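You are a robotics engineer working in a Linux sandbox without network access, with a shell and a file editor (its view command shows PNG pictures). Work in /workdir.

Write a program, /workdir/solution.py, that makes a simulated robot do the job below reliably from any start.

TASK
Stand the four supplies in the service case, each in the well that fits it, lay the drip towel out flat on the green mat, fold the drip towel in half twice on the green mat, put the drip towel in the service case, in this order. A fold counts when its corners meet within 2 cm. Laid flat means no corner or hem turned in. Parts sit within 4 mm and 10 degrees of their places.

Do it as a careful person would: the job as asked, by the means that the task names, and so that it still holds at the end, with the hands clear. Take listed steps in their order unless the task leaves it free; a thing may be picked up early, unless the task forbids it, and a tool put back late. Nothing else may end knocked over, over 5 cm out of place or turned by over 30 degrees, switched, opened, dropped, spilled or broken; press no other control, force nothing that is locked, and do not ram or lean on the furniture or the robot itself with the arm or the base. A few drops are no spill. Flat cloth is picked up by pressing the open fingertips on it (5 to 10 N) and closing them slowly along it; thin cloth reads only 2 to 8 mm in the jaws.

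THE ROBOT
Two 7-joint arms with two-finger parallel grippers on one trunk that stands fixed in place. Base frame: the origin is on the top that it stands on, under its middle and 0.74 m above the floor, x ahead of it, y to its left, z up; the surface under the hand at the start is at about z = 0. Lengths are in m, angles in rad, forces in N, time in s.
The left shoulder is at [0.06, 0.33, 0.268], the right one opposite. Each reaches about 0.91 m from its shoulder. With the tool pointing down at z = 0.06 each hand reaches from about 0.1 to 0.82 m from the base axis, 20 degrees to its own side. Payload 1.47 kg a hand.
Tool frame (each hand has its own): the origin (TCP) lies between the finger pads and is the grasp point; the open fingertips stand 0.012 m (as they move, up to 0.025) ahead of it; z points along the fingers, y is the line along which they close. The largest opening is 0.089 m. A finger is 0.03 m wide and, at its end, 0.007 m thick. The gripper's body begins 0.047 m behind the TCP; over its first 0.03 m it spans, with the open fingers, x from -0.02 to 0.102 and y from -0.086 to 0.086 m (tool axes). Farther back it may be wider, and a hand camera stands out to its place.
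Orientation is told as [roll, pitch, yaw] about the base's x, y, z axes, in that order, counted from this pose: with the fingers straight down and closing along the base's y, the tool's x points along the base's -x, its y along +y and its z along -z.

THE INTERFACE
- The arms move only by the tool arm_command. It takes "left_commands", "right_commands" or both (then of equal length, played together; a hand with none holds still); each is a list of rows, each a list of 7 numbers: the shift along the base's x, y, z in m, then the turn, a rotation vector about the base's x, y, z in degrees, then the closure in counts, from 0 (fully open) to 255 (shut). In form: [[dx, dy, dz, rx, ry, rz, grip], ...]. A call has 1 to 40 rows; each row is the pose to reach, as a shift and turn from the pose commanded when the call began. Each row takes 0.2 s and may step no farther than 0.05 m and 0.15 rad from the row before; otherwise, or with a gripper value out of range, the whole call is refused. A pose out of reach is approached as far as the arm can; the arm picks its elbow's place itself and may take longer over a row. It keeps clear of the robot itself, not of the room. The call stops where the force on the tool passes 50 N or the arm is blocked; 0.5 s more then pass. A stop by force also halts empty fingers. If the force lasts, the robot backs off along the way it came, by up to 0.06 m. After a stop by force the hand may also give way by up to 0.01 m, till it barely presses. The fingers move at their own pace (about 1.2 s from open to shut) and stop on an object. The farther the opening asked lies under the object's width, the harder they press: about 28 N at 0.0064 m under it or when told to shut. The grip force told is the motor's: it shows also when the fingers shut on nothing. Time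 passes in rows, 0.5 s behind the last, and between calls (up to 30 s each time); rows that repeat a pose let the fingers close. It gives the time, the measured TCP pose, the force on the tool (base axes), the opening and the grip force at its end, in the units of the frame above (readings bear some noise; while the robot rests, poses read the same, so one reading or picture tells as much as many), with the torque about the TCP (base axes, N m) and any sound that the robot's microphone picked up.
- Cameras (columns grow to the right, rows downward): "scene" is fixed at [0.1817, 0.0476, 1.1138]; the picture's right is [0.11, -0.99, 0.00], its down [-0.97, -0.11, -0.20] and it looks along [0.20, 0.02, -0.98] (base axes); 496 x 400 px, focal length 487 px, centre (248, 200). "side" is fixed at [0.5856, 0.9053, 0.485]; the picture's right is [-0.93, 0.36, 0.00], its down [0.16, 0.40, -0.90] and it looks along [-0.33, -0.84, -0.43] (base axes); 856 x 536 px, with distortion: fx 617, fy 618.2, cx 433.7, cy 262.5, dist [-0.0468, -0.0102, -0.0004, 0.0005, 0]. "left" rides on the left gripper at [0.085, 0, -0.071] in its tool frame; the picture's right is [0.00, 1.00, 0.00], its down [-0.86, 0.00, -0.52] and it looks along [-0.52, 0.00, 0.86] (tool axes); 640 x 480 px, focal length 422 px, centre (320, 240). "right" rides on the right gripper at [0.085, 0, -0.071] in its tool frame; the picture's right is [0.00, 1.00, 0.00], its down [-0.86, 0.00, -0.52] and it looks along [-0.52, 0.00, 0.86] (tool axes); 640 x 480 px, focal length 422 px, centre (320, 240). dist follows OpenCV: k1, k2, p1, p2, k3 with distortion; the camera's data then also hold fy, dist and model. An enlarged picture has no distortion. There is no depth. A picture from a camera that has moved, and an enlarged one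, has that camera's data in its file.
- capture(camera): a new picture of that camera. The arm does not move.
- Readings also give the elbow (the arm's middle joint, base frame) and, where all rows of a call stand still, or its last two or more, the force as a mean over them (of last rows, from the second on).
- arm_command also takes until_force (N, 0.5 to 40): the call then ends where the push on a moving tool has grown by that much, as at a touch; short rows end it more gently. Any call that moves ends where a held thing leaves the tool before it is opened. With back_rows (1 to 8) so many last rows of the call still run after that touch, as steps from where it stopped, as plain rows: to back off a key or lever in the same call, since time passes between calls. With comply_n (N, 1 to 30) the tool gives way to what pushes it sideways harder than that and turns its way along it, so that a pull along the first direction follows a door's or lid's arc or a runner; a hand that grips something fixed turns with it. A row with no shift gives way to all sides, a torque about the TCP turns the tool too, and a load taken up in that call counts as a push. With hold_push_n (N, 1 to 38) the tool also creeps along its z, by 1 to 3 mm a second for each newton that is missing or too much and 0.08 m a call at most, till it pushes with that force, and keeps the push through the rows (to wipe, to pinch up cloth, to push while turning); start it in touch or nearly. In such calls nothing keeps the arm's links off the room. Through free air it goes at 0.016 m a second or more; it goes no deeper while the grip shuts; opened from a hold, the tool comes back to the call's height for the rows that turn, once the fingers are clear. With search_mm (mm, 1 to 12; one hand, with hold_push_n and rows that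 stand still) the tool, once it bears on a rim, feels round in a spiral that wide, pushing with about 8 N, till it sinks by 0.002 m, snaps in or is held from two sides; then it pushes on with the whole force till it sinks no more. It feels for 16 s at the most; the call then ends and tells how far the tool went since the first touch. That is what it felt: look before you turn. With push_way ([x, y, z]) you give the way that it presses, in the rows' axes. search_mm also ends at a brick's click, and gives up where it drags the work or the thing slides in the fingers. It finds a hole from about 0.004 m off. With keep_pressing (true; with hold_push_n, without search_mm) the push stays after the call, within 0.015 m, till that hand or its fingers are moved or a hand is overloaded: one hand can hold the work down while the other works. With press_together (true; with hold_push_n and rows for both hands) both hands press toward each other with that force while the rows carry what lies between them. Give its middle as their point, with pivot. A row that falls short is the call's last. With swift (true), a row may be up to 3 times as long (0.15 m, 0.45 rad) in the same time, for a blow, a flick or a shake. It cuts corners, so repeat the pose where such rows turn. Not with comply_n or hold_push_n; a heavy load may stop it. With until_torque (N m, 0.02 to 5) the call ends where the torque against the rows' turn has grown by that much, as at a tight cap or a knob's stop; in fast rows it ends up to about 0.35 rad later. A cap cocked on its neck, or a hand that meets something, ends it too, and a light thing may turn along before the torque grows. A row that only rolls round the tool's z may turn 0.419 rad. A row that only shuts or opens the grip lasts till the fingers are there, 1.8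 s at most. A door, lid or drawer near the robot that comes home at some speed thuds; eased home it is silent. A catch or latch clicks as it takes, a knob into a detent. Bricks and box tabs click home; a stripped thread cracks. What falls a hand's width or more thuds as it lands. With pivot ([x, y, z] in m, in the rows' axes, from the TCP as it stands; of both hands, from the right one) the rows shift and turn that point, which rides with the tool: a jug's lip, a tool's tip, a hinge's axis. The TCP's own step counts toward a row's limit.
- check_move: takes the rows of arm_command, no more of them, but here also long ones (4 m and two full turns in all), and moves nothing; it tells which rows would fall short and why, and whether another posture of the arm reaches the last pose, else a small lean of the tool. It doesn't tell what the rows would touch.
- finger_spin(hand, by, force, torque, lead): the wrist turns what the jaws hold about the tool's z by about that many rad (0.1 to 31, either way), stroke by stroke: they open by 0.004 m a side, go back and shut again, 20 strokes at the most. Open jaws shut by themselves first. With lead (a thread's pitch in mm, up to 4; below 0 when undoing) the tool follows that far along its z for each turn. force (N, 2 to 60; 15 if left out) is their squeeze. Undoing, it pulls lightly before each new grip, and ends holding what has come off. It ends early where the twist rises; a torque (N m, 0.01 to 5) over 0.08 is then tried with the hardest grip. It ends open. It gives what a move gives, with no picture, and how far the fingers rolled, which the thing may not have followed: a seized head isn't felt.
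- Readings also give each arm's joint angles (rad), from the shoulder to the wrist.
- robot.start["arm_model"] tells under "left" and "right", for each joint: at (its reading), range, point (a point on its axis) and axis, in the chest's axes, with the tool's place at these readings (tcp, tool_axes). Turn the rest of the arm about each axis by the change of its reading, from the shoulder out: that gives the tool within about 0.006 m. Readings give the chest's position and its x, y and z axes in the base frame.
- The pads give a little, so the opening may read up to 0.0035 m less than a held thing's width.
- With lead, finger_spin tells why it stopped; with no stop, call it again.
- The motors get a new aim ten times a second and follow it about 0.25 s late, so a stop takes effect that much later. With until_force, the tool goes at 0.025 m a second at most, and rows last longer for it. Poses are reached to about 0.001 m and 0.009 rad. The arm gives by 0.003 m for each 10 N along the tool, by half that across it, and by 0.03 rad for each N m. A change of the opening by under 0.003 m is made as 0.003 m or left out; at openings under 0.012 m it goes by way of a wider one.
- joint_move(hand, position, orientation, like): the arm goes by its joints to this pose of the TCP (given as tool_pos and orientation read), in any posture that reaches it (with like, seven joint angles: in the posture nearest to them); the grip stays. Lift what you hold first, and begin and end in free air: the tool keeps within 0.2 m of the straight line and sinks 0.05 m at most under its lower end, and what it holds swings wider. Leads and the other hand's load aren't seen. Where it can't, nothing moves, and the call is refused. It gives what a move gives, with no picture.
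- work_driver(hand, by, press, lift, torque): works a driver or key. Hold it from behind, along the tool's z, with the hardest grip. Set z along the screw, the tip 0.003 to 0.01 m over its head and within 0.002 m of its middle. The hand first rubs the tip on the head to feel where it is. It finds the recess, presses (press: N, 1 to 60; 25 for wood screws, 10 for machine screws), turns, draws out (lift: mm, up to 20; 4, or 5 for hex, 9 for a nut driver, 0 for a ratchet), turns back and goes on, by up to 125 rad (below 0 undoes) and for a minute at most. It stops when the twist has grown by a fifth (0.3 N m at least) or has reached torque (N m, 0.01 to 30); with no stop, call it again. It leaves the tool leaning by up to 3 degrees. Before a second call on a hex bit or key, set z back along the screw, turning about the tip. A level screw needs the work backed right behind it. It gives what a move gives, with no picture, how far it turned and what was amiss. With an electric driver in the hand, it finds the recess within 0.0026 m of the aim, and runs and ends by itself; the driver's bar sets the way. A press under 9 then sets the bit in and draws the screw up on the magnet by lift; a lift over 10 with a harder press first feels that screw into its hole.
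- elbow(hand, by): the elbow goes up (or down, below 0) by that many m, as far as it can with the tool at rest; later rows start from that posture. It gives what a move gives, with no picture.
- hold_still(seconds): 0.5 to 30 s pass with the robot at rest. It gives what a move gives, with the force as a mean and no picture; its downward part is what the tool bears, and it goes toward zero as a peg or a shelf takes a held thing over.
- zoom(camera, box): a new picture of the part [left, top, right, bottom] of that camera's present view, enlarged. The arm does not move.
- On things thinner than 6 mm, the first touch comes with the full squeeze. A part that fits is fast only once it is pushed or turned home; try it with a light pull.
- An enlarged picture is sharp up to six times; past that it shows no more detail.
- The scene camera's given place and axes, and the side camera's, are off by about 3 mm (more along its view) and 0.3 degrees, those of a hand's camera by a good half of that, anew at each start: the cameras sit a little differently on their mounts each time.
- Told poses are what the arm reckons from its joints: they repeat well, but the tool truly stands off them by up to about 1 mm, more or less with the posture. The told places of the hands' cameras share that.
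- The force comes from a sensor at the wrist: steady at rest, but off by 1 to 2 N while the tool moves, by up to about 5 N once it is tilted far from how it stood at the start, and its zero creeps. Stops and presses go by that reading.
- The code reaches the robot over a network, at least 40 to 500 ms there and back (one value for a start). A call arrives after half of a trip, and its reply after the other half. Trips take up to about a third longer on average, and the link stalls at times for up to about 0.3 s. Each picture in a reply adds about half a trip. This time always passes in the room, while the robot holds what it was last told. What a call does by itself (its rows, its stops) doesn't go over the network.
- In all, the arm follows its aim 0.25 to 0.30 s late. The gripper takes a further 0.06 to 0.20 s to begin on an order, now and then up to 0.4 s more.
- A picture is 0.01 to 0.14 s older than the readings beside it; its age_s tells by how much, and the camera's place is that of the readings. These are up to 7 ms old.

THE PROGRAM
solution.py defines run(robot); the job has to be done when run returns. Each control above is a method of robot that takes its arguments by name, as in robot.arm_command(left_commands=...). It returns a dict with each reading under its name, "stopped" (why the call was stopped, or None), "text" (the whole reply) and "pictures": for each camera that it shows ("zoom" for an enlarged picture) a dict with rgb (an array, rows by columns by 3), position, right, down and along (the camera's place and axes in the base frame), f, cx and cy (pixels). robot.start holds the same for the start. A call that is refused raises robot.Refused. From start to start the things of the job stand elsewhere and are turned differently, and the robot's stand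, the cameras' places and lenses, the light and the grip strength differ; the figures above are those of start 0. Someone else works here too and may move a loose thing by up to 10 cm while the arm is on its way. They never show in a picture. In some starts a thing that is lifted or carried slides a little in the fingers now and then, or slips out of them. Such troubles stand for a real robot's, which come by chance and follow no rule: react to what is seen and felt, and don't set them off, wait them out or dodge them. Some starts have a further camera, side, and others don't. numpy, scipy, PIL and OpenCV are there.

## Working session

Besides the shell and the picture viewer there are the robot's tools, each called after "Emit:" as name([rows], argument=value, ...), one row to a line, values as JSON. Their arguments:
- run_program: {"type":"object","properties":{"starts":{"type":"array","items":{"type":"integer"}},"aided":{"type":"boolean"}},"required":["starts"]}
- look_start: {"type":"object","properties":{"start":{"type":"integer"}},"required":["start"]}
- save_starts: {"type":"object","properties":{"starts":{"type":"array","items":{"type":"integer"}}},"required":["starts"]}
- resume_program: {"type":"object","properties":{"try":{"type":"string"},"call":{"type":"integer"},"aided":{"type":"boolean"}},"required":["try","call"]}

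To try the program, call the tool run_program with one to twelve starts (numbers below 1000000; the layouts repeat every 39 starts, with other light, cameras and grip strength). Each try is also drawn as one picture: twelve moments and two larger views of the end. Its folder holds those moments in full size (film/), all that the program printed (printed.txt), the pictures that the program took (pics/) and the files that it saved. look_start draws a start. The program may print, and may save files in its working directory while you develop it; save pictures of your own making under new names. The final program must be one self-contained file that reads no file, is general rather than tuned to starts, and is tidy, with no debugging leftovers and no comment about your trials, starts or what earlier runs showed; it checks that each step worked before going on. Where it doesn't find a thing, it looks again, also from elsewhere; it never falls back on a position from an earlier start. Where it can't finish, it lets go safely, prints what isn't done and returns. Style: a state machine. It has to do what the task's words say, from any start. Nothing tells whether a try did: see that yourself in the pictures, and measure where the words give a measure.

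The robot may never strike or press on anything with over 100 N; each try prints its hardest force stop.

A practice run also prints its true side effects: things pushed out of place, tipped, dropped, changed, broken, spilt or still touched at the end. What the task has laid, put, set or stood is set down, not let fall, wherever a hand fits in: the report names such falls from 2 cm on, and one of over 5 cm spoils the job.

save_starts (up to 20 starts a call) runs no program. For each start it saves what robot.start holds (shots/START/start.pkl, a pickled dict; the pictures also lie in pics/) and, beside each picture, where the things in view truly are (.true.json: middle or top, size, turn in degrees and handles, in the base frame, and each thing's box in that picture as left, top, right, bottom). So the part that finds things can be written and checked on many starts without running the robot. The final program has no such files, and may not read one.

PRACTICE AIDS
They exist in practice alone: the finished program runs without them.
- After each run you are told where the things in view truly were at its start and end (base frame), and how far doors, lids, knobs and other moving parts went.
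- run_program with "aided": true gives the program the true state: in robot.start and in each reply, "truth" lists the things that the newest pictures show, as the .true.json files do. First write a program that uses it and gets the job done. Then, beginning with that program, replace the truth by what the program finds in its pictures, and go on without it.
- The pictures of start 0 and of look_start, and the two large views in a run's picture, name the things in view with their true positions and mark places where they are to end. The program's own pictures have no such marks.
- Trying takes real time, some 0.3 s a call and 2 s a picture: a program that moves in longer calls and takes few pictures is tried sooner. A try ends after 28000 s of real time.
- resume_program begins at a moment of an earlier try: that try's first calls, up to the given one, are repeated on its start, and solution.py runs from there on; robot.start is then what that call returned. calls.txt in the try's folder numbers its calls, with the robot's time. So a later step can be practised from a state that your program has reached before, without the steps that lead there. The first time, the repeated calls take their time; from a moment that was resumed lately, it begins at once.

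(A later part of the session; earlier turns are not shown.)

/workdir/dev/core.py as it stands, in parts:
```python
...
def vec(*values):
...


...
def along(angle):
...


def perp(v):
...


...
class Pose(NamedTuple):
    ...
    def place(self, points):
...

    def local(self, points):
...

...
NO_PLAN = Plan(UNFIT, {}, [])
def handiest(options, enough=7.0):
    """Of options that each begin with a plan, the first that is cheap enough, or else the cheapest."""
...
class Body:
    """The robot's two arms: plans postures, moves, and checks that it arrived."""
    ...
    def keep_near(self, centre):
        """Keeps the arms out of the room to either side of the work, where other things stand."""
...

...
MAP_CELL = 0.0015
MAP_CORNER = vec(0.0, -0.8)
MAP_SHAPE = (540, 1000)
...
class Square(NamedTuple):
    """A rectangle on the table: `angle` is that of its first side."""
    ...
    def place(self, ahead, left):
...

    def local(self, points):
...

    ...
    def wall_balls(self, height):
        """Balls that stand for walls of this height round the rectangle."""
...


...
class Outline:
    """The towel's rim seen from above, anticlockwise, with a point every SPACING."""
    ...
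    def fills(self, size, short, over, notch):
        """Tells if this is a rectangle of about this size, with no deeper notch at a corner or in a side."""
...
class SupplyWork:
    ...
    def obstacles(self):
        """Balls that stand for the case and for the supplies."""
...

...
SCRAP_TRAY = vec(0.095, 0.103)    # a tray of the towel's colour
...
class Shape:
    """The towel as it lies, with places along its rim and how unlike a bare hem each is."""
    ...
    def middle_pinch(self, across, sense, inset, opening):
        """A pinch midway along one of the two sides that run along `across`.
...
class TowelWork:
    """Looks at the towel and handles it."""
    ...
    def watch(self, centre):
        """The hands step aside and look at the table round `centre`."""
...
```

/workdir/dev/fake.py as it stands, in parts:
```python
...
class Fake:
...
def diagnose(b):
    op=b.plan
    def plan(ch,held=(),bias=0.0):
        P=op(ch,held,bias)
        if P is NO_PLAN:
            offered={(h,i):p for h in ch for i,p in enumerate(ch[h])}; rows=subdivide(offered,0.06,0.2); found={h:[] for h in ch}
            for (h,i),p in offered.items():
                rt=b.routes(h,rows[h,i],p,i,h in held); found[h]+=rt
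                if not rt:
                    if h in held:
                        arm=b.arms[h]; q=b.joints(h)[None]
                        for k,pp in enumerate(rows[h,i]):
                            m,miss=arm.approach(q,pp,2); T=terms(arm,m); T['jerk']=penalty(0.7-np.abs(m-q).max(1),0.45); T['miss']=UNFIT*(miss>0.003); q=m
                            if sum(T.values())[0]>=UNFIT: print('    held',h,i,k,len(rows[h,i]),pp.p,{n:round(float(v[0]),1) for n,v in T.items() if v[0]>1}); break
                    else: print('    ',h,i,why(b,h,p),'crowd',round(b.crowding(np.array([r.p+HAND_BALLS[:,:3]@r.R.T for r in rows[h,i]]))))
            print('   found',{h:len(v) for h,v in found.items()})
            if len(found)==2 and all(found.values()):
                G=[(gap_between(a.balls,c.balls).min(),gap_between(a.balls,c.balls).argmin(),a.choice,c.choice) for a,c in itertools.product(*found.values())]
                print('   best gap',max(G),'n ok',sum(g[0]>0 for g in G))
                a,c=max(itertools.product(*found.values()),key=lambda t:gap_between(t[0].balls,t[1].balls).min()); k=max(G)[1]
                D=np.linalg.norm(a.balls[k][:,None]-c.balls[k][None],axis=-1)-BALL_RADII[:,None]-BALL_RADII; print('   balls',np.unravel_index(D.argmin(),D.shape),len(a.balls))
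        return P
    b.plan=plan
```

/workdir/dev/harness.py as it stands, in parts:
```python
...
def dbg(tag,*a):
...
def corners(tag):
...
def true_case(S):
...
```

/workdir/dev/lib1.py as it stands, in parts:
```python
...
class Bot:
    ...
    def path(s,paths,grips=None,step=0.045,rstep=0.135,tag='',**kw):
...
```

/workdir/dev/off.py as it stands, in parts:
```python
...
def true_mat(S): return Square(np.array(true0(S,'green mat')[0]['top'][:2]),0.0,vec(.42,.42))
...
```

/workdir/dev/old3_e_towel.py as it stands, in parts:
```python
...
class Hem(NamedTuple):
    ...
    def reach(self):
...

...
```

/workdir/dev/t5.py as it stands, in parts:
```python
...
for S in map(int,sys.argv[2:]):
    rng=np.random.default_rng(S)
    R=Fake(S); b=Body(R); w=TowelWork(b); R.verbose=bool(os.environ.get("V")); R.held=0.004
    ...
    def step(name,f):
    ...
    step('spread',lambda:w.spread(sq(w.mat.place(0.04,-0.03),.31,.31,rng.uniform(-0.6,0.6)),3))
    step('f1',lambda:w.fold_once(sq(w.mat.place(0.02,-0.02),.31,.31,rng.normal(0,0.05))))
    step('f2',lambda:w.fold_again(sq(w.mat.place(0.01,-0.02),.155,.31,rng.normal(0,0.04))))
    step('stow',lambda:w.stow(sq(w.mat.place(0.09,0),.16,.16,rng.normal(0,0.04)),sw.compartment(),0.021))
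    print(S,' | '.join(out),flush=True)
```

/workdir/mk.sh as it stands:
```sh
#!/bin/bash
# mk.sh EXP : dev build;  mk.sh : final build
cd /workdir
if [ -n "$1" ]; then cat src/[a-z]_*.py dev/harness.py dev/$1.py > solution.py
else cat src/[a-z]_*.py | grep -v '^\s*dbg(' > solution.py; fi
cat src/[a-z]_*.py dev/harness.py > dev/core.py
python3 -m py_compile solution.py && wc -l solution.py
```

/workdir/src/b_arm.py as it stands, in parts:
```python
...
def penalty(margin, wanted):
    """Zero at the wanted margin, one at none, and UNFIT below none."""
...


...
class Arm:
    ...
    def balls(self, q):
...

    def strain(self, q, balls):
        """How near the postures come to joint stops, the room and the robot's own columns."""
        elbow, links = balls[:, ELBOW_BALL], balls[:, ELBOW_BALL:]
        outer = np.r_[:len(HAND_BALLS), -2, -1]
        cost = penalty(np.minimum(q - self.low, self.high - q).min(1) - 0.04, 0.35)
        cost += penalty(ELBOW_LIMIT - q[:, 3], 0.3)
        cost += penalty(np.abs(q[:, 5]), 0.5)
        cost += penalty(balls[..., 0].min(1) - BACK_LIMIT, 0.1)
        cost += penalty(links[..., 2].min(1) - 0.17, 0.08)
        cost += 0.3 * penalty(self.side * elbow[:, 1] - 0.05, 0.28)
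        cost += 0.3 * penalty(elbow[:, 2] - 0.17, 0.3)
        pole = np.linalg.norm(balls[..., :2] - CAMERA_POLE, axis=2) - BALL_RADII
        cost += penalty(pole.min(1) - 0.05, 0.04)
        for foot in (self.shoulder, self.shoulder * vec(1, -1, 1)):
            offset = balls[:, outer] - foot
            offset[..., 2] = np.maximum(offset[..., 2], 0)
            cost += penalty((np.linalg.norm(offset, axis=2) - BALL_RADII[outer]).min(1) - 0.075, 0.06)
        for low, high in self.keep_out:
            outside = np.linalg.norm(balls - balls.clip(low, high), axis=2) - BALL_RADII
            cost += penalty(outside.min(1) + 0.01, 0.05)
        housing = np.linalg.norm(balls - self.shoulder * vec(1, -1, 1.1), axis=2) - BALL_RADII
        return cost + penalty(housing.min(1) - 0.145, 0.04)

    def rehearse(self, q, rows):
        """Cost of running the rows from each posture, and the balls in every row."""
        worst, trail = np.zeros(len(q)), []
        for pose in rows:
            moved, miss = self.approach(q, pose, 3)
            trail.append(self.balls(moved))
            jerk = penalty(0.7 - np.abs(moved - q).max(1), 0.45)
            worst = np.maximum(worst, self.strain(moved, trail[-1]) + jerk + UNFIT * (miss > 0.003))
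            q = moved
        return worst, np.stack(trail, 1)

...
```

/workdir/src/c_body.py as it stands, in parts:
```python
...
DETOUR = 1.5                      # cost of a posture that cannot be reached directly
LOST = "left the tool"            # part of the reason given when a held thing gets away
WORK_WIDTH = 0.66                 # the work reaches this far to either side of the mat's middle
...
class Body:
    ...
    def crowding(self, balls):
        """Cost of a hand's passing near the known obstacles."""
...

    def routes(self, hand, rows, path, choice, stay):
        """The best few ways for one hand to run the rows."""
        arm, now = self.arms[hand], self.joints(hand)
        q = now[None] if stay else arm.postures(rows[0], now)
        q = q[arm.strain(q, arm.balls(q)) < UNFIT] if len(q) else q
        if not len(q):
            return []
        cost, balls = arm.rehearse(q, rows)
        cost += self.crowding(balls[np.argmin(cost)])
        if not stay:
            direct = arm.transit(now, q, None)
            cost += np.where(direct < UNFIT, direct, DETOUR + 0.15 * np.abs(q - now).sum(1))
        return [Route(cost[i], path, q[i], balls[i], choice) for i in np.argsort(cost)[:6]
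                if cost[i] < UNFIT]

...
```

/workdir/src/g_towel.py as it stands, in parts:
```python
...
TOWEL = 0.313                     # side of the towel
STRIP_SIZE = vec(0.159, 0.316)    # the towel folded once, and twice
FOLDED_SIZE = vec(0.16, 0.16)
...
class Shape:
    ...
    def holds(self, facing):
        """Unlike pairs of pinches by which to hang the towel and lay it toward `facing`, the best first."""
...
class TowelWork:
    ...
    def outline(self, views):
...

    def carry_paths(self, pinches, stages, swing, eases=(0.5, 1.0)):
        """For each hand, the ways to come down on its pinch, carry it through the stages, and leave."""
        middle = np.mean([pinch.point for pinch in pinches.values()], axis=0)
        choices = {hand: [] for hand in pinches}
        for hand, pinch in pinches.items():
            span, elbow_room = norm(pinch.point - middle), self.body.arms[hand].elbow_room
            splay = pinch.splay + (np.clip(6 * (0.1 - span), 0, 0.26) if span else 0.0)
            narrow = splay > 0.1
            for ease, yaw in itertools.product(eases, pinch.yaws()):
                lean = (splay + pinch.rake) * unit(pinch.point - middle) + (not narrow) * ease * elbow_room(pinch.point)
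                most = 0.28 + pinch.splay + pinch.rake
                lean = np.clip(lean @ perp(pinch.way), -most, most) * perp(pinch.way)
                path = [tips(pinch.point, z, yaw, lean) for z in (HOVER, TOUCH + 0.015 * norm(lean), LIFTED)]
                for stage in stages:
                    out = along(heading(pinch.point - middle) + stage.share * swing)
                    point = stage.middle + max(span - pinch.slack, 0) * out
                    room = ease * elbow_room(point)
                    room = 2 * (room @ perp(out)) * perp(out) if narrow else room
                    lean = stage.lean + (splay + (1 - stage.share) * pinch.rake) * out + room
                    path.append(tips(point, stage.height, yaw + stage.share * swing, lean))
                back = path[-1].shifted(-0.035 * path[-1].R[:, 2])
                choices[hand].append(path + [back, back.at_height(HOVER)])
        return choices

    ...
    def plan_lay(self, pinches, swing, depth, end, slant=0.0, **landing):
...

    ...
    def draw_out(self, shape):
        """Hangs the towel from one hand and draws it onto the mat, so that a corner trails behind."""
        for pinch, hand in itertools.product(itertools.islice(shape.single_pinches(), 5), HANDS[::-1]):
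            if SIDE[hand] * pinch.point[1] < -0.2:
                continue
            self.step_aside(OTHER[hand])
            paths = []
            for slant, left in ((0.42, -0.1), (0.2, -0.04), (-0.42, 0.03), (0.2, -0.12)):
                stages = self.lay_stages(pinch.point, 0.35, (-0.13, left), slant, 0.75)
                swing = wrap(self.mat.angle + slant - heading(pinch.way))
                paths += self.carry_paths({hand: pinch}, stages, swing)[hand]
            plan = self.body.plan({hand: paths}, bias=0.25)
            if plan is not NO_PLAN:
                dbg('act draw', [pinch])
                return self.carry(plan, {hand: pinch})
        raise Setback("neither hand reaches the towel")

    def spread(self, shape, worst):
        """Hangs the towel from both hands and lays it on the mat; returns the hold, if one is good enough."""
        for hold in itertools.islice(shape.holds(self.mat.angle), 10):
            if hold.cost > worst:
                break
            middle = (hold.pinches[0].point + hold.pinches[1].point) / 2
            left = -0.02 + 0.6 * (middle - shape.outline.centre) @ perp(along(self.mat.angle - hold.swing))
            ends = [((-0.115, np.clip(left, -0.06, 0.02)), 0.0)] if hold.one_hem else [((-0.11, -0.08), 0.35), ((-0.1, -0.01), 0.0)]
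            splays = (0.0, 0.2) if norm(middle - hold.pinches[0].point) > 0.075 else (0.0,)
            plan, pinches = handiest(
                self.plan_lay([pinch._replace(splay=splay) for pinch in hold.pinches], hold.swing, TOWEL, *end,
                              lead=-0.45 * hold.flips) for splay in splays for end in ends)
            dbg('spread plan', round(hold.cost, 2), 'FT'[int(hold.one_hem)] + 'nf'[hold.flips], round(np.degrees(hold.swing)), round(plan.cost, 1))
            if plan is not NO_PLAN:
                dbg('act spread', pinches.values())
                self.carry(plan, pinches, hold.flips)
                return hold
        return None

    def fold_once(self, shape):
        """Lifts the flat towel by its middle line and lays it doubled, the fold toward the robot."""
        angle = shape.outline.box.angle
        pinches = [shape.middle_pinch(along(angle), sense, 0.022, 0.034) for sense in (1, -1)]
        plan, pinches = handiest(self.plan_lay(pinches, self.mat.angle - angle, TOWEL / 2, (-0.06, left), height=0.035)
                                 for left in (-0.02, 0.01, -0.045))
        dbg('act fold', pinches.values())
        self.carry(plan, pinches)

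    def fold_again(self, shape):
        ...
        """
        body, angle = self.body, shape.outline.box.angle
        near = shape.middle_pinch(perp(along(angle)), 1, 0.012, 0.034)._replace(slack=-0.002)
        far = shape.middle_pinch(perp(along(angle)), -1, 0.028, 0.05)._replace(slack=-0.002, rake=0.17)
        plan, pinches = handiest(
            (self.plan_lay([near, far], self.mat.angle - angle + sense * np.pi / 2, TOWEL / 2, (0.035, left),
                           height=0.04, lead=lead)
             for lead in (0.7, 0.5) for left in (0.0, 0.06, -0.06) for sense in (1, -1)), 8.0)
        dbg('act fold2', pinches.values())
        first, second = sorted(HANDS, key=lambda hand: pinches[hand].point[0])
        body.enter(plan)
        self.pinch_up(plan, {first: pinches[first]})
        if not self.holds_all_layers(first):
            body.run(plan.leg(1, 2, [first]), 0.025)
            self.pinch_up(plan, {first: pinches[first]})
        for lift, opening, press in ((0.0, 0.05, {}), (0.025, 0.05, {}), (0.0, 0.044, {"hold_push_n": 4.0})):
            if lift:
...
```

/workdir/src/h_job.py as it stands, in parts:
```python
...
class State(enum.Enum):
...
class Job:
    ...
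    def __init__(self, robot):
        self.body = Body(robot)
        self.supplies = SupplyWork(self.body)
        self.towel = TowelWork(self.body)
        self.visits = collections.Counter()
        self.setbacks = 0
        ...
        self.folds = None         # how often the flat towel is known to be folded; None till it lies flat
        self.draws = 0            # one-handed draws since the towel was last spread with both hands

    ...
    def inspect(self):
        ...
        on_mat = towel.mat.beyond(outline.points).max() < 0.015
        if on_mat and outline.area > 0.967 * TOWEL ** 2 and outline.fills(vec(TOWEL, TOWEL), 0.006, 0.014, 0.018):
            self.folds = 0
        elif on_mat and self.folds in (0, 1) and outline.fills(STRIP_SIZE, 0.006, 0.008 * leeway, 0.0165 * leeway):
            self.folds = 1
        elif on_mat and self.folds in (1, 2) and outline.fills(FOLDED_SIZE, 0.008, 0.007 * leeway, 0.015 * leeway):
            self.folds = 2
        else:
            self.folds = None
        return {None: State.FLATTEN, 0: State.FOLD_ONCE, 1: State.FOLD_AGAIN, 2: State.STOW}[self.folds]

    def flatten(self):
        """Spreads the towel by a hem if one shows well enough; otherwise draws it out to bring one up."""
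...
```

```bash
cd /workdir; python3 - <<'EOF'
p='src/g_towel.py'; s=open(p).read()
old=s[s.index("        plan, pinches = handiest(\n            (self.plan_lay([near, far]"):s.index("        dbg('act fold2'")]
s=s.replace(old,'''
        def lays(lead):
            for left, sense in itertools.product((0.0, 0.06, -0.06), (1, -1)):
                yield self.plan_lay([near, far], self.mat.angle - angle + sense * np.pi / 2, TOWEL / 2, (0.035, left),
                                    height=0.04, lead=lead)

        plan, pinches = handiest((handiest(lays(lead), 5.5) for lead in (0.7, 0.5)), 10.0)
''')
open(p,'w').write(s)
p='src/b_arm.py'; s=open(p).read()
s=s.replace("jerk = penalty(0.7 - np.abs(moved - q).max(1), 0.45)","jerk = 3 * penalty(0.65 - np.abs(moved - q).max(1), 0.43)")
open(p,'w').write(s)
EOF
./mk.sh exp22; cd dev; (timeout 560 python3 t5.py all 0 10 17 20 24 > /tmp/a.txt 2>&1 &) ; timeout 550 python3 t5.py all 2 26 38 31 12; sleep 20; cat /tmp/a.txt
```

```text
2120 solution.py
2 cal 0.6/1s | draw 1.0/4s | spV 1.4/13s | spread 1.8/2s | f1 0.9/2s | f2 4.2/8s lean 0.75 hd 180 | stow 1.9/3s lean 0.37 hd 78
26 cal 1.2/1s | draw 1.3/3s | spV 1.2/13s | spread 4.5/1s | f1 0.8/1s | f2 FAIL the right hand did not arrive | stow 1.8/2s lean 0.44 hd 99
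38 cal 0.6/2s | draw 0.8/4s | spV 2.8/9s | spread 3.4/2s | f1 1.0/2s | f2 5.3/2s lean 0.74 hd 180 | stow 0.9/3s lean 0.00 hd 90
31 cal 0.8/2s | draw 8.4/3s | spV 3.5/11s | spread 2.5/2s | f1 0.6/1s | f2 6.1/5s lean 0.75 hd 180 | stow 1.6/1s lean 0.39 hd 76
12 cal 0.7/1s | draw 0.8/3s | spV 1.1/1s | spread 2.4/1s | f1 1.0/1s | f2 4.6/1s lean 0.75 hd 180 | stow 0.9/2s lean 0.00 hd 94
0 cal 0.7/1s | draw 1.0/4s | spV 1.1/2s | spread 2.5/2s | f1 1.1/1s | f2 4.6/1s lean 0.75 hd 180 | stow 0.7/2s lean 0.00 hd 105
10 cal 0.6/1s | draw 1.0/2s | spV 1.5/7s | spread 5.3/1s | f1 1.1/1s | f2 5.8/9s lean 0.75 hd 180 | stow 3.1/2s lean 0.36 hd 121
17 cal 0.8/1s | draw 0.9/3s | spV 1.3/10s | spread 2.6/2s | f1 0.6/2s | f2 7.0/9s lean 0.75 hd 180 | stow 1.3/2s lean 0.00 hd 133
/workdir/dev/t5.py:20: RuntimeWarning: invalid value encountered in arccos
  def let_go(plan): LG.append(max(np.arccos(-P[-3].R[2,2]) for P in plan.paths.values())); P=list(plan.paths.values())[0]; LG.insert(0,np.degrees(heading(P[-3].p-P[-4].p))); ol(plan)
20 cal 0.6/1s | draw 0.6/4s | spV 2.8/7s | spread 4.0/1s | f1 1.1/1s | f2 5.2/2s lean 0.75 hd -180 | stow 1.4/2s lean nan hd 90
24 cal 0.6/1s | draw 5.7/2s | spV 1.1/1s | spread 2.5/2s | f1 1.2/1s | f2 5.0/1s lean 0.74 hd 180 | stow 1.5/2s lean 0.23 hd 139
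```

```bash
cd /workdir; python3 - <<'EOF'
p='src/c_body.py'; s=open(p).read()
s=s.replace('''        cost += self.crowding(balls[np.argmin(cost)])
''','''        alike = np.abs(q[:, None] - q).max(2) < POSTURE_DRIFT
        cost += 0.5 * np.minimum((alike * cost).max(1) - cost, 5) + self.crowding(balls[np.argmin(cost)])
''')
s=s.replace('''LOST = "left''','''POSTURE_DRIFT = 0.2               # the joints may stray this far from the rehearsed posture
LOST = "left''')
open(p,'w').write(s)
p='src/b_arm.py'; s=open(p).read()
s=s.replace("cost += penalty(np.abs(q[:, 5]), 0.5)","cost += 2.5 * penalty(np.abs(q[:, 5]), 0.5)")
open(p,'w').write(s)
EOF
./mk.sh exp22; cd dev; (timeout 560 python3 t5.py all 0 10 17 20 24 > /tmp/a.txt 2>&1 &) ; timeout 550 python3 t5.py all 2 26 38 31 12; sleep 20; cat /tmp/a.txt
```

```text
2122 solution.py
2 cal 0.7/1s | draw 1.0/4s | spV 1.6/10s | spread 1.9/2s | f1 1.2/2s | f2 6.9/6s lean 0.75 hd 180 | stow 2.2/2s lean 0.37 hd 78
26 cal 1.1/1s | draw 1.6/4s | spV 1.3/15s | spread 4.5/2s | f1 0.8/1s | f2 FAIL the right hand did not arrive | stow 1.8/2s lean 0.44 hd 99
38 cal 0.6/1s | draw 0.8/3s | spV 2.8/5s | spread 3.4/1s | f1 1.7/1s | f2 9.1/6s lean 0.74 hd 180 | stow 1.1/2s lean 0.00 hd 90
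31 cal 0.8/1s | draw 10.9/2s | spV 3.7/7s | spread 2.6/1s | f1 0.7/1s | f2 6.3/10s lean 0.75 hd 180 | stow 2.0/3s lean 0.39 hd 76
12 cal 0.7/2s | draw 0.8/5s | spV 1.4/1s | spread 2.6/1s | f1 1.3/1s | f2 6.7/6s lean 0.75 hd 180 | stow 1.0/1s lean 0.00 hd 94
0 cal 0.7/2s | draw 0.9/4s | spV 1.5/2s | spread 2.5/1s | f1 1.4/1s | f2 6.0/6s lean 0.75 hd 180 | stow 1.8/2s lean 0.12 hd 105
10 cal 0.6/1s | draw 1.1/5s | spV 1.6/8s | spread 2.6/1s | f1 1.7/1s | f2 6.9/6s lean 0.75 hd 180 | stow 3.2/2s lean 0.36 hd 121
17 cal 0.8/1s | draw 1.1/3s | spV 1.3/9s | spread 2.6/1s | f1 0.6/1s | f2 7.4/7s lean 0.75 hd 180 | stow 1.7/2s lean 0.45 hd 131
/workdir/dev/t5.py:20: RuntimeWarning: invalid value encountered in arccos
  def let_go(plan): LG.append(max(np.arccos(-P[-3].R[2,2]) for P in plan.paths.values())); P=list(plan.paths.values())[0]; LG.insert(0,np.degrees(heading(P[-3].p-P[-4].p))); ol(plan)
20 cal 0.6/1s | draw 0.7/3s | spV 2.8/9s | spread 4.0/2s | f1 1.7/2s | f2 8.8/11s lean 0.75 hd -180 | stow 1.2/3s lean nan hd 90
24 cal 0.7/2s | draw 5.8/3s | spV 1.5/2s | spread 2.5/3s | f1 1.6/2s | f2 5.4/4s lean 0.74 hd 180 | stow 1.9/2s lean 0.45 hd 138
```

```bash
cd /workdir/dev; cat > /tmp/dbg26.py <<'EOF'
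import sys
sys.argv=['t5.py','all','26']
src=open('/workdir/dev/t5.py').read()
src=src.replace("    step('f2'","""    op=b.plan
    def plan(*a,**k):
        P=op(*a,**k)
        if len(P.paths)==2 or P is NO_PLAN: print('plan',round(P.cost,1),[(h,np.round(s[-1],1)) for h,s in P.entries],[p[-3].p for p in P.paths.values()])
        return P
    b.plan=plan; R.verbose=True
    step('f2'""").replace("    step('stow'","    R.verbose=False; b.plan=op\n    step('stow'")
sys.path.insert(0,'/workdir/dev')
exec(src)
EOF
python3 /tmp/dbg26.py 2>&1 | cut -c1-230
```

```text
  joint right [ 0.393 -0.306  0.391] [-0.08  0.68 -1.62]
  joint left [ 0.393 -0.001  0.39 ] [0.09 0.83 1.64]
  cmd left 1 [ 0.393 -0.001  0.39 ] [0.09 0.83 1.64] 0.0 {} [-1.4  0.8  2.2  2.2 -0.   0.8 -0.8] [0.]
  cmd right 1 [ 0.393 -0.306  0.391] [-0.08  0.68 -1.62] 0.0 {} [-1.4  0.4  1.4  1.6 -2.9 -1.5  1.6] [0.]
plan 1000.0 [] []
plan 1000.0 [] []
plan 1000.0 [] []
plan 1000.0 [] []
plan 1000.0 [] []
plan 1000.0 [] []
plan 1000.0 [] []
plan 1000.0 [] []
plan 1000.0 [] []
plan 1000.0 [] []
plan 1000.0 [] []
plan 8.9 [('left', array([ 0.4,  0.8,  1.2,  1.7, -1.1,  1.3,  1.9])), ('right', array([ 2.7, -0.3, -2.4,  2. , -0.1,  1.3,  0.3]))] [array([ 0.395, -0.18 ,  0.04 ]), array([ 0.398, -0.31 ,  0.04 ])]
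  joint left [ 0.308 -0.209  0.13 ] [ 0.    0.25 -3.09]
  joint right [0.558 0.091 0.568] [ 1.19  1.04 -1.52]
  joint right [ 0.437 -0.203  0.13 ] [ 0.   -0.42 -3.09]
  cmd left 4 [ 0.308 -0.209  0.035] [ 0.    0.25 -3.09] 157.0 {} [ 0.4  1.   1.   1.7 -1.2  1.1  2. ] [0.]
  cmd left 6 [ 0.308 -0.209  0.035] [ 0.    0.25 -3.09] 255.0 {'hold_push_n': 7.0} [ 0.4  1.   1.   1.7 -1.2  1.1  2. ] [0.]
  cmd left 2 [ 0.308 -0.209  0.075] [ 0.    0.25 -3.09] 255.0 {} [ 0.4  0.9  1.1  1.7 -1.1  1.2  1.9] [0.]
  cmd right 1 [ 0.437 -0.203  0.13 ] [ 0.   -0.42 -3.09] 111.0 {} [ 2.7 -0.3 -2.4  2.  -0.1  1.3  0.3] [0.]
  cmd right 4 [ 0.437 -0.203  0.037] [-0.   -0.42 -3.09] 111.0 {} [ 2.8 -0.5 -2.5  2.1 -0.2  1.1  0.4] [0.]
  cmd right 1 [ 0.437 -0.203  0.037] [-0.   -0.42 -3.09] 255.0 {} [ 2.8 -0.5 -2.5  2.1 -0.2  1.1  0.4] [0.]
  cmd left 19 [ 0.629 -0.18   0.201] [-0.6   0.24  1.5 ] 255.0 {} [ 0.1  1.   1.1  1.3 -1.5  1.  -0.1] [0.]
  cmd right 19 [ 0.628 -0.31   0.202] [-0.6  -0.24  1.65] 255.0 {} [ 2.6 -0.1 -2.5  2.3  0.7  0.3  1. ] [0.]
  cmd left 13 [ 0.395 -0.18   0.04 ] [-0.51  0.24  1.51] 255.0 {} [ 0.1  0.9  1.1  1.9 -1.8  0.9  0.6] [0.]
  cmd right 13 [ 0.373 -0.303  0.02 ] [-0.24 -0.26  1.64] 255.0 {} [ 1.8 -0.8 -1.6  2.7  1.8 -0.6 -0.3] [0.048]
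26 cal 1.1/1s | draw 1.6/4s | spV 1.3/14s | spread 4.5/2s | f1 0.8/2s | f2 FAIL the right hand did not arrive | stow 1.8/1s lean 0.44 hd 99
```

```bash
cd /workdir/dev; D=1 python3 /tmp/dbg26.py 2>&1 | cut -c1-200 | awk '/cmd right 1 \[ 0.393 -0.306/{f=1} f' | head -60; grep -n "def why" -A22 off.py;  grep -n "def terms" -A22 off.py
```

```text
  cmd right 1 [ 0.393 -0.306  0.391] [-0.08  0.68 -1.62] 0.0 {} [-1.4  0.5  1.5  1.6 -2.9 -1.5  1.6] [0.]
     left 0 row 5/27 at [ 0.439 -0.203  0.19 ] {'elbowy': 0.2, 'miss': 1000.0} crowd 0
     left 1 row 5/27 at [ 0.439 -0.203  0.19 ] {'elbowy': 0.2, 'miss': 1000.0} crowd 0
     left 2 row 5/27 at [ 0.439 -0.203  0.19 ] {'elbowy': 0.2, 'miss': 1000.0} crowd 0
     left 3 row 5/27 at [ 0.439 -0.203  0.19 ] {'elbowy': 0.2, 'miss': 1000.0} crowd 0
     right 0 row 15/27 at [ 0.628 -0.25   0.202] {'q5': 1001.5} crowd 0
     right 1 row 24/27 at [ 0.371 -0.258  0.067] {'q4': 0.2, 'q4max': 1001.5, 'col0': 0.2, 'jerk': 0.2} crowd 0
     right 2 row 12/27 at [ 0.522 -0.249  0.202] {'q7': 1002.0} crowd 0
   found {'left': 0, 'right': 1}
plan 1000.0 [] []
     left 1 row 15/27 at [ 0.629 -0.12   0.202] {'q7': 1002.7} crowd 0
     left 3 row 15/27 at [ 0.629 -0.12   0.202] {'q7': 1002.7} crowd 0
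     right 0 row 26/27 at [ 0.371 -0.258  0.13 ] {'q5': 1001.2, 'q4max': 0.6, 'back': 0.3} crowd 0
     right 1 row 22/27 at [ 0.407 -0.25   0.05 ] {'q5': 1001.0, 'q4max': 0.5, 'jerk': 0.3} crowd 0
     right 3 row 24/27 at [ 0.374 -0.258  0.068] {'q5': 1002.3, 'q4max': 0.6, 'jerk': 0.4} crowd 0
   found {'left': 12, 'right': 4}
   best gap (np.float64(-0.009810237079127766), np.int64(5), 2, 2) n ok 0
   balls (np.int64(6), np.int64(13)) 27
plan 1000.0 [] []
     left 0 row 5/27 at [ 0.439 -0.203  0.19 ] {'elbowy': 0.2, 'miss': 1000.0} crowd 0
     left 1 row 5/27 at [ 0.439 -0.203  0.19 ] {'elbowy': 0.2, 'miss': 1000.0} crowd 0
     left 2 row 5/27 at [ 0.439 -0.203  0.19 ] {'elbowy': 0.2, 'miss': 1000.0} crowd 0
     left 3 row 5/27 at [ 0.439 -0.203  0.19 ] {'elbowy': 0.2, 'miss': 1000.0} crowd 0
     right 0 row 13/27 at [ 0.557 -0.203  0.202] {'q7': 1001.2} crowd 0
     right 1 row 22/27 at [ 0.407 -0.19   0.05 ] {'q4': 0.2, 'q4max': 1001.7, 'low': 0.4, 'col0': 0.3} crowd 0
     right 2 row 13/27 at [ 0.557 -0.203  0.202] {'q7': 1001.3} crowd 0
     right 3 row 22/27 at [ 0.407 -0.19   0.05 ] {'q4': 0.2, 'q4max': 1001.7, 'low': 0.4, 'col0': 0.3} crowd 0
   found {'left': 0, 'right': 0}
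plan 1000.0 [] []
     left 1 row 15/27 at [ 0.629 -0.06   0.202] {'q7': 1002.7} crowd 0
     left 3 row 15/27 at [ 0.629 -0.06   0.202] {'q7': 1002.7} crowd 0
     right 0 row 24/27 at [ 0.369 -0.198  0.066] {'q4max': 1001.2, 'back': 0.4} crowd 0
     right 1 row 24/27 at [ 0.369 -0.198  0.066] {'q4': 0.2, 'q4max': 1001.7, 'col0': 0.2} crowd 0
     right 2 row 24/27 at [ 0.37  -0.198  0.066] {'q4max': 1001.4, 'back': 0.8} crowd 0
     right 3 row 24/27 at [ 0.37  -0.198  0.066] {'q4': 0.2, 'q4max': 1001.5, 'col0': 0.2} crowd 0
   found {'left': 12, 'right': 0}
plan 1000.0 [] []
     left 0 row 5/27 at [ 0.439 -0.203  0.19 ] {'elbowy': 0.2, 'miss': 1000.0} crowd 0
     left 1 row 5/27 at [ 0.439 -0.203  0.19 ] {'elbowy': 0.2, 'miss': 1000.0} crowd 0
     left 2 row 5/27 at [ 0.439 -0.203  0.19 ] {'elbowy': 0.2, 'miss': 1000.0} crowd 0
     left 3 row 5/27 at [ 0.439 -0.203  0.19 ] {'elbowy': 0.2, 'miss': 1000.0} crowd 0
     right 0 row 22/27 at [ 0.408 -0.31   0.05 ] {'q5': 1001.3, 'q4max': 0.3} crowd 0
   found {'left': 0, 'right': 11}
plan 1000.0 [] []
     left 1 row 14/27 at [ 0.593 -0.178  0.202] {'q7': 1001.3} crowd 0
     left 3 row 14/27 at [ 0.593 -0.178  0.202] {'q7': 1001.3} crowd 0
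     right 1 row 22/27 at [ 0.408 -0.31   0.05 ] {'q4': 0.2, 'q4max': 1001.7, 'back': 1001.8, 'low': 0.5, 'elbowz': 0.2, 'col0': 0.5} crowd 0
     right 3 row 25/27 at [ 0.377 -0.318  0.1  ] {'q4max': 0.9, 'miss': 1000.0} crowd 0
   found {'left': 12, 'right': 7}
   best gap (np.float64(-0.017658816299509876), np.int64(5), 2, 2) n ok 0
   balls (np.int64(6), np.int64(13)) 27
plan 1000.0 [] []
     left 0 row 5/27 at [ 0.439 -0.203  0.19 ] {'elbowy': 0.2, 'miss': 1000.0} crowd 0
     left 1 row 5/27 at [ 0.439 -0.203  0.19 ] {'elbowy': 0.2, 'miss': 1000.0} crowd 0
     left 2 row 5/27 at [ 0.439 -0.203  0.19 ] {'elbowy': 0.2, 'miss': 1000.0} crowd 0
     left 3 row 5/27 at [ 0.439 -0.203  0.19 ] {'elbowy': 0.2, 'miss': 1000.0} crowd 0
     right 0 row 14/26 at [ 0.592 -0.25   0.202] {'q5': 1001.4} crowd 0
     right 2 row 14/26 at [ 0.592 -0.25   0.202] {'q5': 1001.5} crowd 0
   found {'left': 0, 'right': 8}
plan 1000.0 [] []
41:def why(b,h,path):
42-    arm=b.arms[h]; rows=subdivide({h:path},0.06,0.2)[h]; q=arm.postures(rows[0],b.joints(h))
43-    if not len(q): return 'no IK'
44-    H=[]
45-    for p in rows:
46-        m,miss=arm.approach(q,p,2); T=terms(arm,m); T['jerk']=penalty(0.7-np.abs(m-q).max(1),0.45); T['miss']=UNFIT*(miss>0.003); H.append(T); q=m
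47-    tot=np.array([sum(T.values()) for T in H]); first=np.where((tot>=UNFIT).any(0),(tot>=UNFIT).argmax(0),999)
48-    i=np.argmax(first-np.minimum(tot.max(0),50)*0.01); k=first[i] if first[i]<999 else tot[:,i].argmax()
49-    return f"row {k}/{len(rows)} at {rows[k].p} "+str({n:round(float(v[i]),1) for n,v in H[k].items() if v[i]>0.15})
31:def terms(arm,q):
32-    balls=arm.balls(q); elbow,links=balls[:,ELBOW_BALL],balls[:,ELBOW_BALL:]; outer=np.r_[:len(HAND_BALLS),-2,-1]; T={}
33-    m=np.minimum(q-arm.low,arm.high-q)
34-    for j in range(7): T[f'q{j+1}']=penalty(m[:,j]-0.04,0.35)
35-    T['q4max']=penalty(ELBOW_LIMIT-q[:,3],0.3); T['back']=penalty(balls[...,0].min(1)-BACK_LIMIT,0.1); T['low']=penalty(links[...,2].min(1)-0.17,0.08)
36-    T['elbowy']=0.3*penalty(arm.side*elbow[:,1]-0.05,0.28); T['elbowz']=0.3*penalty(elbow[:,2]-0.17,0.3)
37-    T['pole']=penalty((np.linalg.norm(balls[...,:2]-CAMERA_POLE,axis=2)-BALL_RADII).min(1)-0.05,0.04)
38-    for k,foot in enumerate((arm.shoulder,arm.shoulder*vec(1,-1,1))):
39-        o=balls[:,outer]-foot; o[...,2]=np.maximum(o[...,2],0); T[f'col{k}']=penalty((np.linalg.norm(o,axis=2)-BALL_RADII[outer]).min(1)-0.075,0.06)
40-    return T
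41-def why(b,h,path):
42-    arm=b.arms[h]; rows=subdivide({h:path},0.06,0.2)[h]; q=arm.postures(rows[0],b.joints(h))
43-    if not len(q): return 'no IK'
44-    H=[]
45-    for p in rows:
46-        m,miss=arm.approach(q,p,2); T=terms(arm,m); T['jerk']=penalty(0.7-np.abs(m-q).max(1),0.45); T['miss']=UNFIT*(miss>0.003); H.append(T); q=m
47-    tot=np.array([sum(T.values()) for T in H]); first=np.where((tot>=UNFIT).any(0),(tot>=UNFIT).argmax(0),999)
48-    i=np.argmax(first-np.minimum(tot.max(0),50)*0.01); k=first[i] if first[i]<999 else tot[:,i].argmax()
49-    return f"row {k}/{len(rows)} at {rows[k].p} "+str({n:round(float(v[i]),1) for n,v in H[k].items() if v[i]>0.15})
```

```bash
cd /workdir/dev; cat > /tmp/lay.py <<'EOF'
import sys; sys.path.insert(0,'/workdir/dev')
from fake import *
out=[]
for S in range(39):
    m=true_mat(S); c=true_case(S); l=m.local(c.corners()); k=l[:,1].argmin()
    out.append((round(m.centre[1],3),S,round(m.centre[0],2),round(np.degrees(m.angle)),round(l[k,1],3),round(l[k,0],2),round(np.degrees(c.angle))))
for o in sorted(out): print(tuple(float(x) for x in o),end=' ')
EOF
python3 /tmp/lay.py
```

```text
(-0.185, 1.0, 0.37, 0.0, 0.184, -0.14, 117.0) (-0.185, 26.0, 0.37, 0.0, 0.216, -0.21, 101.0) (-0.185, 32.0, 0.37, 0.0, 0.172, -0.03, 69.0) (-0.085, 13.0, 0.37, 0.0, 0.155, -0.07, -42.0) (-0.085, 16.0, 0.37, 0.0, 0.223, -0.14, 90.0) (-0.085, 17.0, 0.37, 0.0, 0.15, -0.09, 133.0) (-0.085, 18.0, 0.37, 0.0, 0.167, -0.15, 117.0) (-0.085, 31.0, 0.37, 0.0, 0.219, 0.02, 75.0) (-0.035, 2.0, 0.37, 0.0, 0.224, 0.02, 76.0) (-0.035, 3.0, 0.37, 0.0, 0.223, -0.14, 90.0) (-0.035, 9.0, 0.37, 0.0, 0.273, -0.17, -89.0) (-0.035, 10.0, 0.37, 0.0, 0.131, -0.07, -147.0) (-0.035, 22.0, 0.37, 0.0, 0.223, -0.14, 90.0) (0.015, 0.0, 0.37, 0.0, 0.206, -0.15, -75.0) (0.015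, 4.0, 0.37, 0.0, 0.162, -0.07, -152.0) (0.015, 6.0, 0.37, 0.0, 0.196, 0.06, 78.0) (0.015, 8.0, 0.37, 0.0, 0.223, -0.14, 90.0) (0.015, 11.0, 0.37, 0.0, 0.223, -0.14, 90.0) (0.015, 12.0, 0.37, 0.0, 0.196, -0.17, 94.0) (0.015, 14.0, 0.37, 0.0, 0.27, 0.1, -90.0) (0.015, 15.0, 0.37, 0.0, 0.223, -0.14, 90.0) (0.015, 19.0, 0.37, 0.0, 0.217, 0.06, 88.0) (0.015, 21.0, 0.37, 0.0, 0.243, -0.19, 92.0) (0.015, 23.0, 0.37, 0.0, 0.237, 0.09, 86.0) (0.015, 24.0, 0.37, 0.0, 0.136, -0.07, 140.0) (0.015, 25.0, 0.37, 0.0, 0.159, -0.01, 169.0) (0.015, 27.0, 0.37, 0.0, 0.148, -0.11, -155.0) (0.015, 28.0, 0.37, 0.0, 0.147, -0.08, 124.0) (0.015, 30.0, 0.37, 0.0, 0.208, 0.12, 177.0) (0.015, 34.0, 0.37, 0.0, 0.196, 0.06, 75.0) (0.015, 35.0, 0.37, 0.0, 0.152, 0.02, -115.0) (0.015, 37.0, 0.37, 0.0, 0.138, -0.03, 143.0) (0.065, 5.0, 0.37, 0.0, 0.223, -0.14, 90.0) (0.065, 7.0, 0.37, 0.0, 0.223, -0.14, 90.0) (0.065, 20.0, 0.32, 0.0, 0.223, -0.14, 90.0) (0.065, 29.0, 0.37, 0.0, 0.202, -0.15, -76.0) (0.065, 33.0, 0.37, 0.0, 0.14, -0.01, 167.0) (0.065, 36.0, 0.37, 0.0, 0.216, 0.07, 84.0) (0.065, 38.0, 0.32, 0.0, 0.274, 0.13, -90.0) 
```

```bash
cd /workdir; python3 - <<'EOF'
p='src/g_towel.py'; s=open(p).read()
s=s.replace('''    def carry_paths(self''','''    def lane(self):
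        """How far left of the mat's middle to lay the open towel: clear of the case, and where both hands reach."""
        half = self.mat.size[1] / 2
        room = min(half, self.mat.local(self.body.obstacles["case"][:, :2])[:, 1].min() - 0.015)
        spare = max(0.0, (room + half - TOWEL) / 2 - 0.02)
        return np.clip(-self.mat.centre[1], (room - half) / 2 - spare, (room - half) / 2 + spare)

    def carry_paths(self''',1)
s=s.replace("for slant, left in ((0.42, -0.1), (0.2, -0.04), (-0.42, 0.03), (0.2, -0.12)):","for slant, left in ((0.42, -0.08), (0.2, -0.02), (-0.42, 0.05), (0.2, -0.1)):")
s=s.replace("(-0.13, left), slant, 0.75)","(-0.13, self.lane() + left), slant, 0.75)")
old=s[s.index("            left = -0.02 + 0.6"):s.index("            splays =")]
s=s.replace(old,'''            aside = 0.6 * (middle - shape.outline.centre) @ perp(along(self.mat.angle - hold.swing))
            ends = ([((-0.115, lane + np.clip(aside, -0.04, 0.04)), 0.0)] if hold.one_hem
                    else [((-0.11, lane - 0.06), 0.35), ((-0.1, lane + 0.01), 0.0)])
''')
s=s.replace('''        for hold in itertools.islice(shape.holds(self.mat.angle), 10):
''','''        lane = self.lane()
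        for hold in itertools.islice(shape.holds(self.mat.angle), 10):
''')
s=s.replace('''        plan, pinches = handiest(self.plan_lay(pinches, self.mat.angle - angle, TOWEL / 2, (-0.06, left), height=0.035)
                                 for left in (-0.02, 0.01, -0.045))
''','''        plan, pinches = handiest(
            self.plan_lay(pinches, self.mat.angle - angle, TOWEL / 2, (-0.06, self.lane() + left), height=0.035)
            for left in (0.0, -0.02, 0.02))
''')
open(p,'w').write(s)
p='src/h_job.py'; s=open(p).read()
s=s.replace('''        self.draws = 0   ''','''        self.tries = 0            # attempts at the next step since the towel came to lie as it does
        self.draws = 0   ''')
old=s[s.index("        if on_mat and outline.area"):s.index("        return {None: State.FLATTEN")]
s=s.replace(old,'''        if on_mat and outline.area > 0.967 * TOWEL ** 2 and outline.fills(vec(TOWEL, TOWEL), 0.006, 0.014, 0.018):
            folds = 0
        elif on_mat and self.folds in (0, 1) and outline.fills(STRIP_SIZE, 0.006, 0.008 * leeway, 0.0165 * leeway):
            folds = 1
        elif on_mat and self.folds in (1, 2) and outline.fills(FOLDED_SIZE, 0.008, 0.007 * leeway, 0.015 * leeway):
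            folds = 2
        else:
            folds = None
        self.tries = self.tries + 1 if folds == self.folds else 0
        self.folds = folds if self.tries < 3 else None
''')
open(p,'w').write(s)
s=open('dev/t5.py').read()
s=s.replace("w.mat.place(0.02,-0.02),.31","w.mat.place(0.02,w.lane()),.31").replace("w.mat.place(0.01,-0.02),.155","w.mat.place(0.01,w.lane()),.155").replace("rng=np.random.default_rng(S)","rng=np.random.default_rng()").replace("np.arccos(-P[-3].R[2,2])","np.arccos(min(1,-P[-3].R[2,2]))")
open('dev/t5.py','w').write(s)
EOF
./mk.sh exp22; cd dev; (timeout 560 python3 t5.py spread,f1,f2,stow 26 26 26 1 1 1 32 32 32 > /tmp/a.txt 2>&1 &) ; timeout 550 python3 t5.py spread,f1,f2,stow 13 13 17 17 20 20 38 10 33; sleep 20; cat /tmp/a.txt
```

```text
2135 solution.py
13 spread 3.0/2s | f1 0.8/2s | f2 8.5/10s lean 0.75 hd 180 | stow 3.9/3s lean 0.21 hd 137
13 spread 4.2/1s | f1 0.7/1s | f2 5.6/5s lean 0.75 hd 180 | stow 1.6/2s lean 0.42 hd 136
17 spread 2.7/1s | f1 0.8/1s | f2 7.7/7s lean 0.75 hd 180 | stow 1.8/2s lean 0.45 hd 131
17 spread 2.2/1s | f1 0.9/1s | f2 7.3/6s lean 0.75 hd 180 | stow 1.8/3s lean 0.45 hd 131
20 spread 4.9/2s | f1 0.7/2s | f2 6.5/9s lean 0.75 hd -180 | stow 1.7/2s lean 0.16 hd 91
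20 spread 4.0/1s | f1 1.8/1s | f2 6.6/17s lean 0.56 hd 180 | stow 3.4/2s lean 0.00 hd 90
38 spread 3.9/1s | f1 1.7/2s | f2 9.1/11s lean 0.75 hd -180 | stow 3.3/3s lean 0.00 hd 90
10 spread 1.6/6s | f1 1.6/2s | f2 8.1/8s lean 0.75 hd 180 | stow 5.8/2s lean 0.36 hd 121
33 spread 2.4/1s | f1 1.2/1s | f2 5.4/7s lean 0.75 hd 180 | stow 4.4/2s lean 0.45 hd 166
26 spread 3.5/2s | f1 1.1/2s | f2 5.0/4s lean 0.74 hd 180 | stow 1.9/2s lean 0.44 hd 99
26 spread 3.5/2s | f1 0.8/2s | f2 5.1/3s lean 0.75 hd 180 | stow 1.8/2s lean 0.44 hd 99
26 spread 5.5/2s | f1 0.6/1s | f2 7.6/6s lean 0.74 hd 180 | stow 1.8/2s lean 0.44 hd 99
1 spread 4.5/1s | f1 0.8/1s | f2 5.3/8s lean 0.56 hd 180 | stow 1.8/2s lean 0.38 hd 115
1 spread 3.2/2s | f1 0.6/2s | f2 8.5/10s lean 0.74 hd 180 | stow 1.8/3s lean 0.38 hd 115
1 spread 3.9/2s | f1 0.7/2s | f2 2.8/11s lean 0.56 hd 180 | stow 1.8/1s lean 0.38 hd 115
32 spread 4.0/1s | f1 0.7/2s | f2 FAIL no posture reaches the place | stow 3.6/1s lean 0.35 hd 68
32 spread 4.6/2s | f1 0.7/1s | f2 FAIL no posture reaches the place | stow 3.5/1s lean 0.35 hd 68
32 spread 2.3/6s | f1 0.7/1s | f2 FAIL no posture reaches the place | stow 3.6/3s lean 0.35 hd 68
```

```bash
cd /workdir/dev; cat > t6.py <<'EOF'
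from fake import *
import sys
core.dbg=lambda *a:None
def poly(pts):
    blob=np.zeros(MAP_SHAPE,np.uint8); cv2.fillPoly(blob,[((pts-MAP_CORNER)/MAP_CELL)[:,::-1].astype(np.int32)],1); return Shape(Outline(blob),lambda p:np.full(p.shape[:-1],0.002))
def sq(c,a,b_,ang): return poly(Square(c,ang,vec(a,b_)).corners())
for S in map(int,sys.argv[2:]):
    R=Fake(S); b=Body(R); w=TowelWork(b); w.mat=true_mat(S); b.keep_near(w.mat.centre); b.pictures=lambda h:[None]*len(h)
    b.obstacles['case']=true_case(S).wall_balls(0.03); b.obstacles['scrap']=Square(w.mat.place(-0.16,-0.285),0,SCRAP_TRAY).wall_balls(0.025); w.watch(w.mat.centre)
    for sx,ang,nr,fr,end in eval(sys.argv[1]):
        shape=sq(w.mat.place(sx,w.lane()),.158,.316,ang)
        near=shape.middle_pinch(perp(along(ang)),1,0.012,0.034)._replace(slack=-0.002,rake=nr); far=shape.middle_pinch(perp(along(ang)),-1,0.028,0.05)._replace(slack=-0.002,rake=fr)
        print(S,(sx,ang,nr,fr,end),[[round(float(w.plan_lay([near,far],-ang+sense*np.pi/2,TOWEL/2,(end,left),height=0.04,lead=0.7)[0].cost),1) for left in (-0.06,0,0.06,0.1)] for sense in (1,-1)],flush=True)
EOF
(timeout 500 python3 t6.py "[(0.01,0,0,.17,.035),(0.01,0,-.12,.25,.035),(0.01,0.15,0,.17,.035),(0.01,-0.15,0,.17,.035)]" 32 1 > /tmp/a.txt 2>&1 &); timeout 500 python3 t6.py "[(-0.04,0,0,.17,.035),(0.06,0,0,.17,.035),(0.01,0,0,.17,.0),(0.01,0,0,.17,.06)]" 32 1; sleep 5; cat /tmp/a.txt
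```

```text
32 (-0.04, 0, 0, 0.17, 0.035) [[7.8, 1000.0, 1000.0, 1000.0], [1000.0, 1000.0, 1000.0, 1000.0]]
32 (0.06, 0, 0, 0.17, 0.035) [[1000.0, 1000.0, 1000.0, 1000.0], [1000.0, 1000.0, 1000.0, 1000.0]]
32 (0.01, 0, 0, 0.17, 0.0) [[1000.0, 1000.0, 1000.0, 1000.0], [1000.0, 1000.0, 1000.0, 1000.0]]
32 (0.01, 0, 0, 0.17, 0.06) [[1000.0, 1000.0, 1000.0, 1000.0], [1000.0, 1000.0, 1000.0, 1000.0]]
1 (-0.04, 0, 0, 0.17, 0.035) [[9.8, 1000.0, 1000.0, 1000.0], [5.8, 5.7, 1000.0, 1000.0]]
1 (0.06, 0, 0, 0.17, 0.035) [[1000.0, 1000.0, 1000.0, 1000.0], [1000.0, 1000.0, 1000.0, 1000.0]]
1 (0.01, 0, 0, 0.17, 0.0) [[7.9, 1000.0, 1000.0, 1000.0], [1000.0, 1000.0, 1000.0, 1000.0]]
1 (0.01, 0, 0, 0.17, 0.06) [[8.3, 1000.0, 1000.0, 1000.0], [1000.0, 6.2, 1000.0, 1000.0]]
32 (0.01, 0, 0, 0.17, 0.035) [[1000.0, 1000.0, 1000.0, 1000.0], [1000.0, 1000.0, 1000.0, 1000.0]]
32 (0.01, 0, -0.12, 0.25, 0.035) [[1000.0, 1000.0, 1000.0, 1000.0], [1000.0, 1000.0, 1000.0, 1000.0]]
32 (0.01, 0.15, 0, 0.17, 0.035) [[10.1, 1000.0, 1000.0, 1000.0], [1000.0, 1000.0, 1000.0, 1000.0]]
32 (0.01, -0.15, 0, 0.17, 0.035) [[1000.0, 1000.0, 1000.0, 1000.0], [7.9, 5.1, 1000.0, 1000.0]]
1 (0.01, 0, 0, 0.17, 0.035) [[8.4, 1000.0, 1000.0, 1000.0], [1000.0, 1000.0, 1000.0, 1000.0]]
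1 (0.01, 0, -0.12, 0.25, 0.035) [[1000.0, 1000.0, 1000.0, 1000.0], [1000.0, 1000.0, 1000.0, 1000.0]]
1 (0.01, 0.15, 0, 0.17, 0.035) [[7.4, 1000.0, 1000.0, 1000.0], [1000.0, 1000.0, 1000.0, 1000.0]]
1 (0.01, -0.15, 0, 0.17, 0.035) [[1000.0, 1000.0, 1000.0, 1000.0], [5.6, 5.2, 1000.0, 1000.0]]
```

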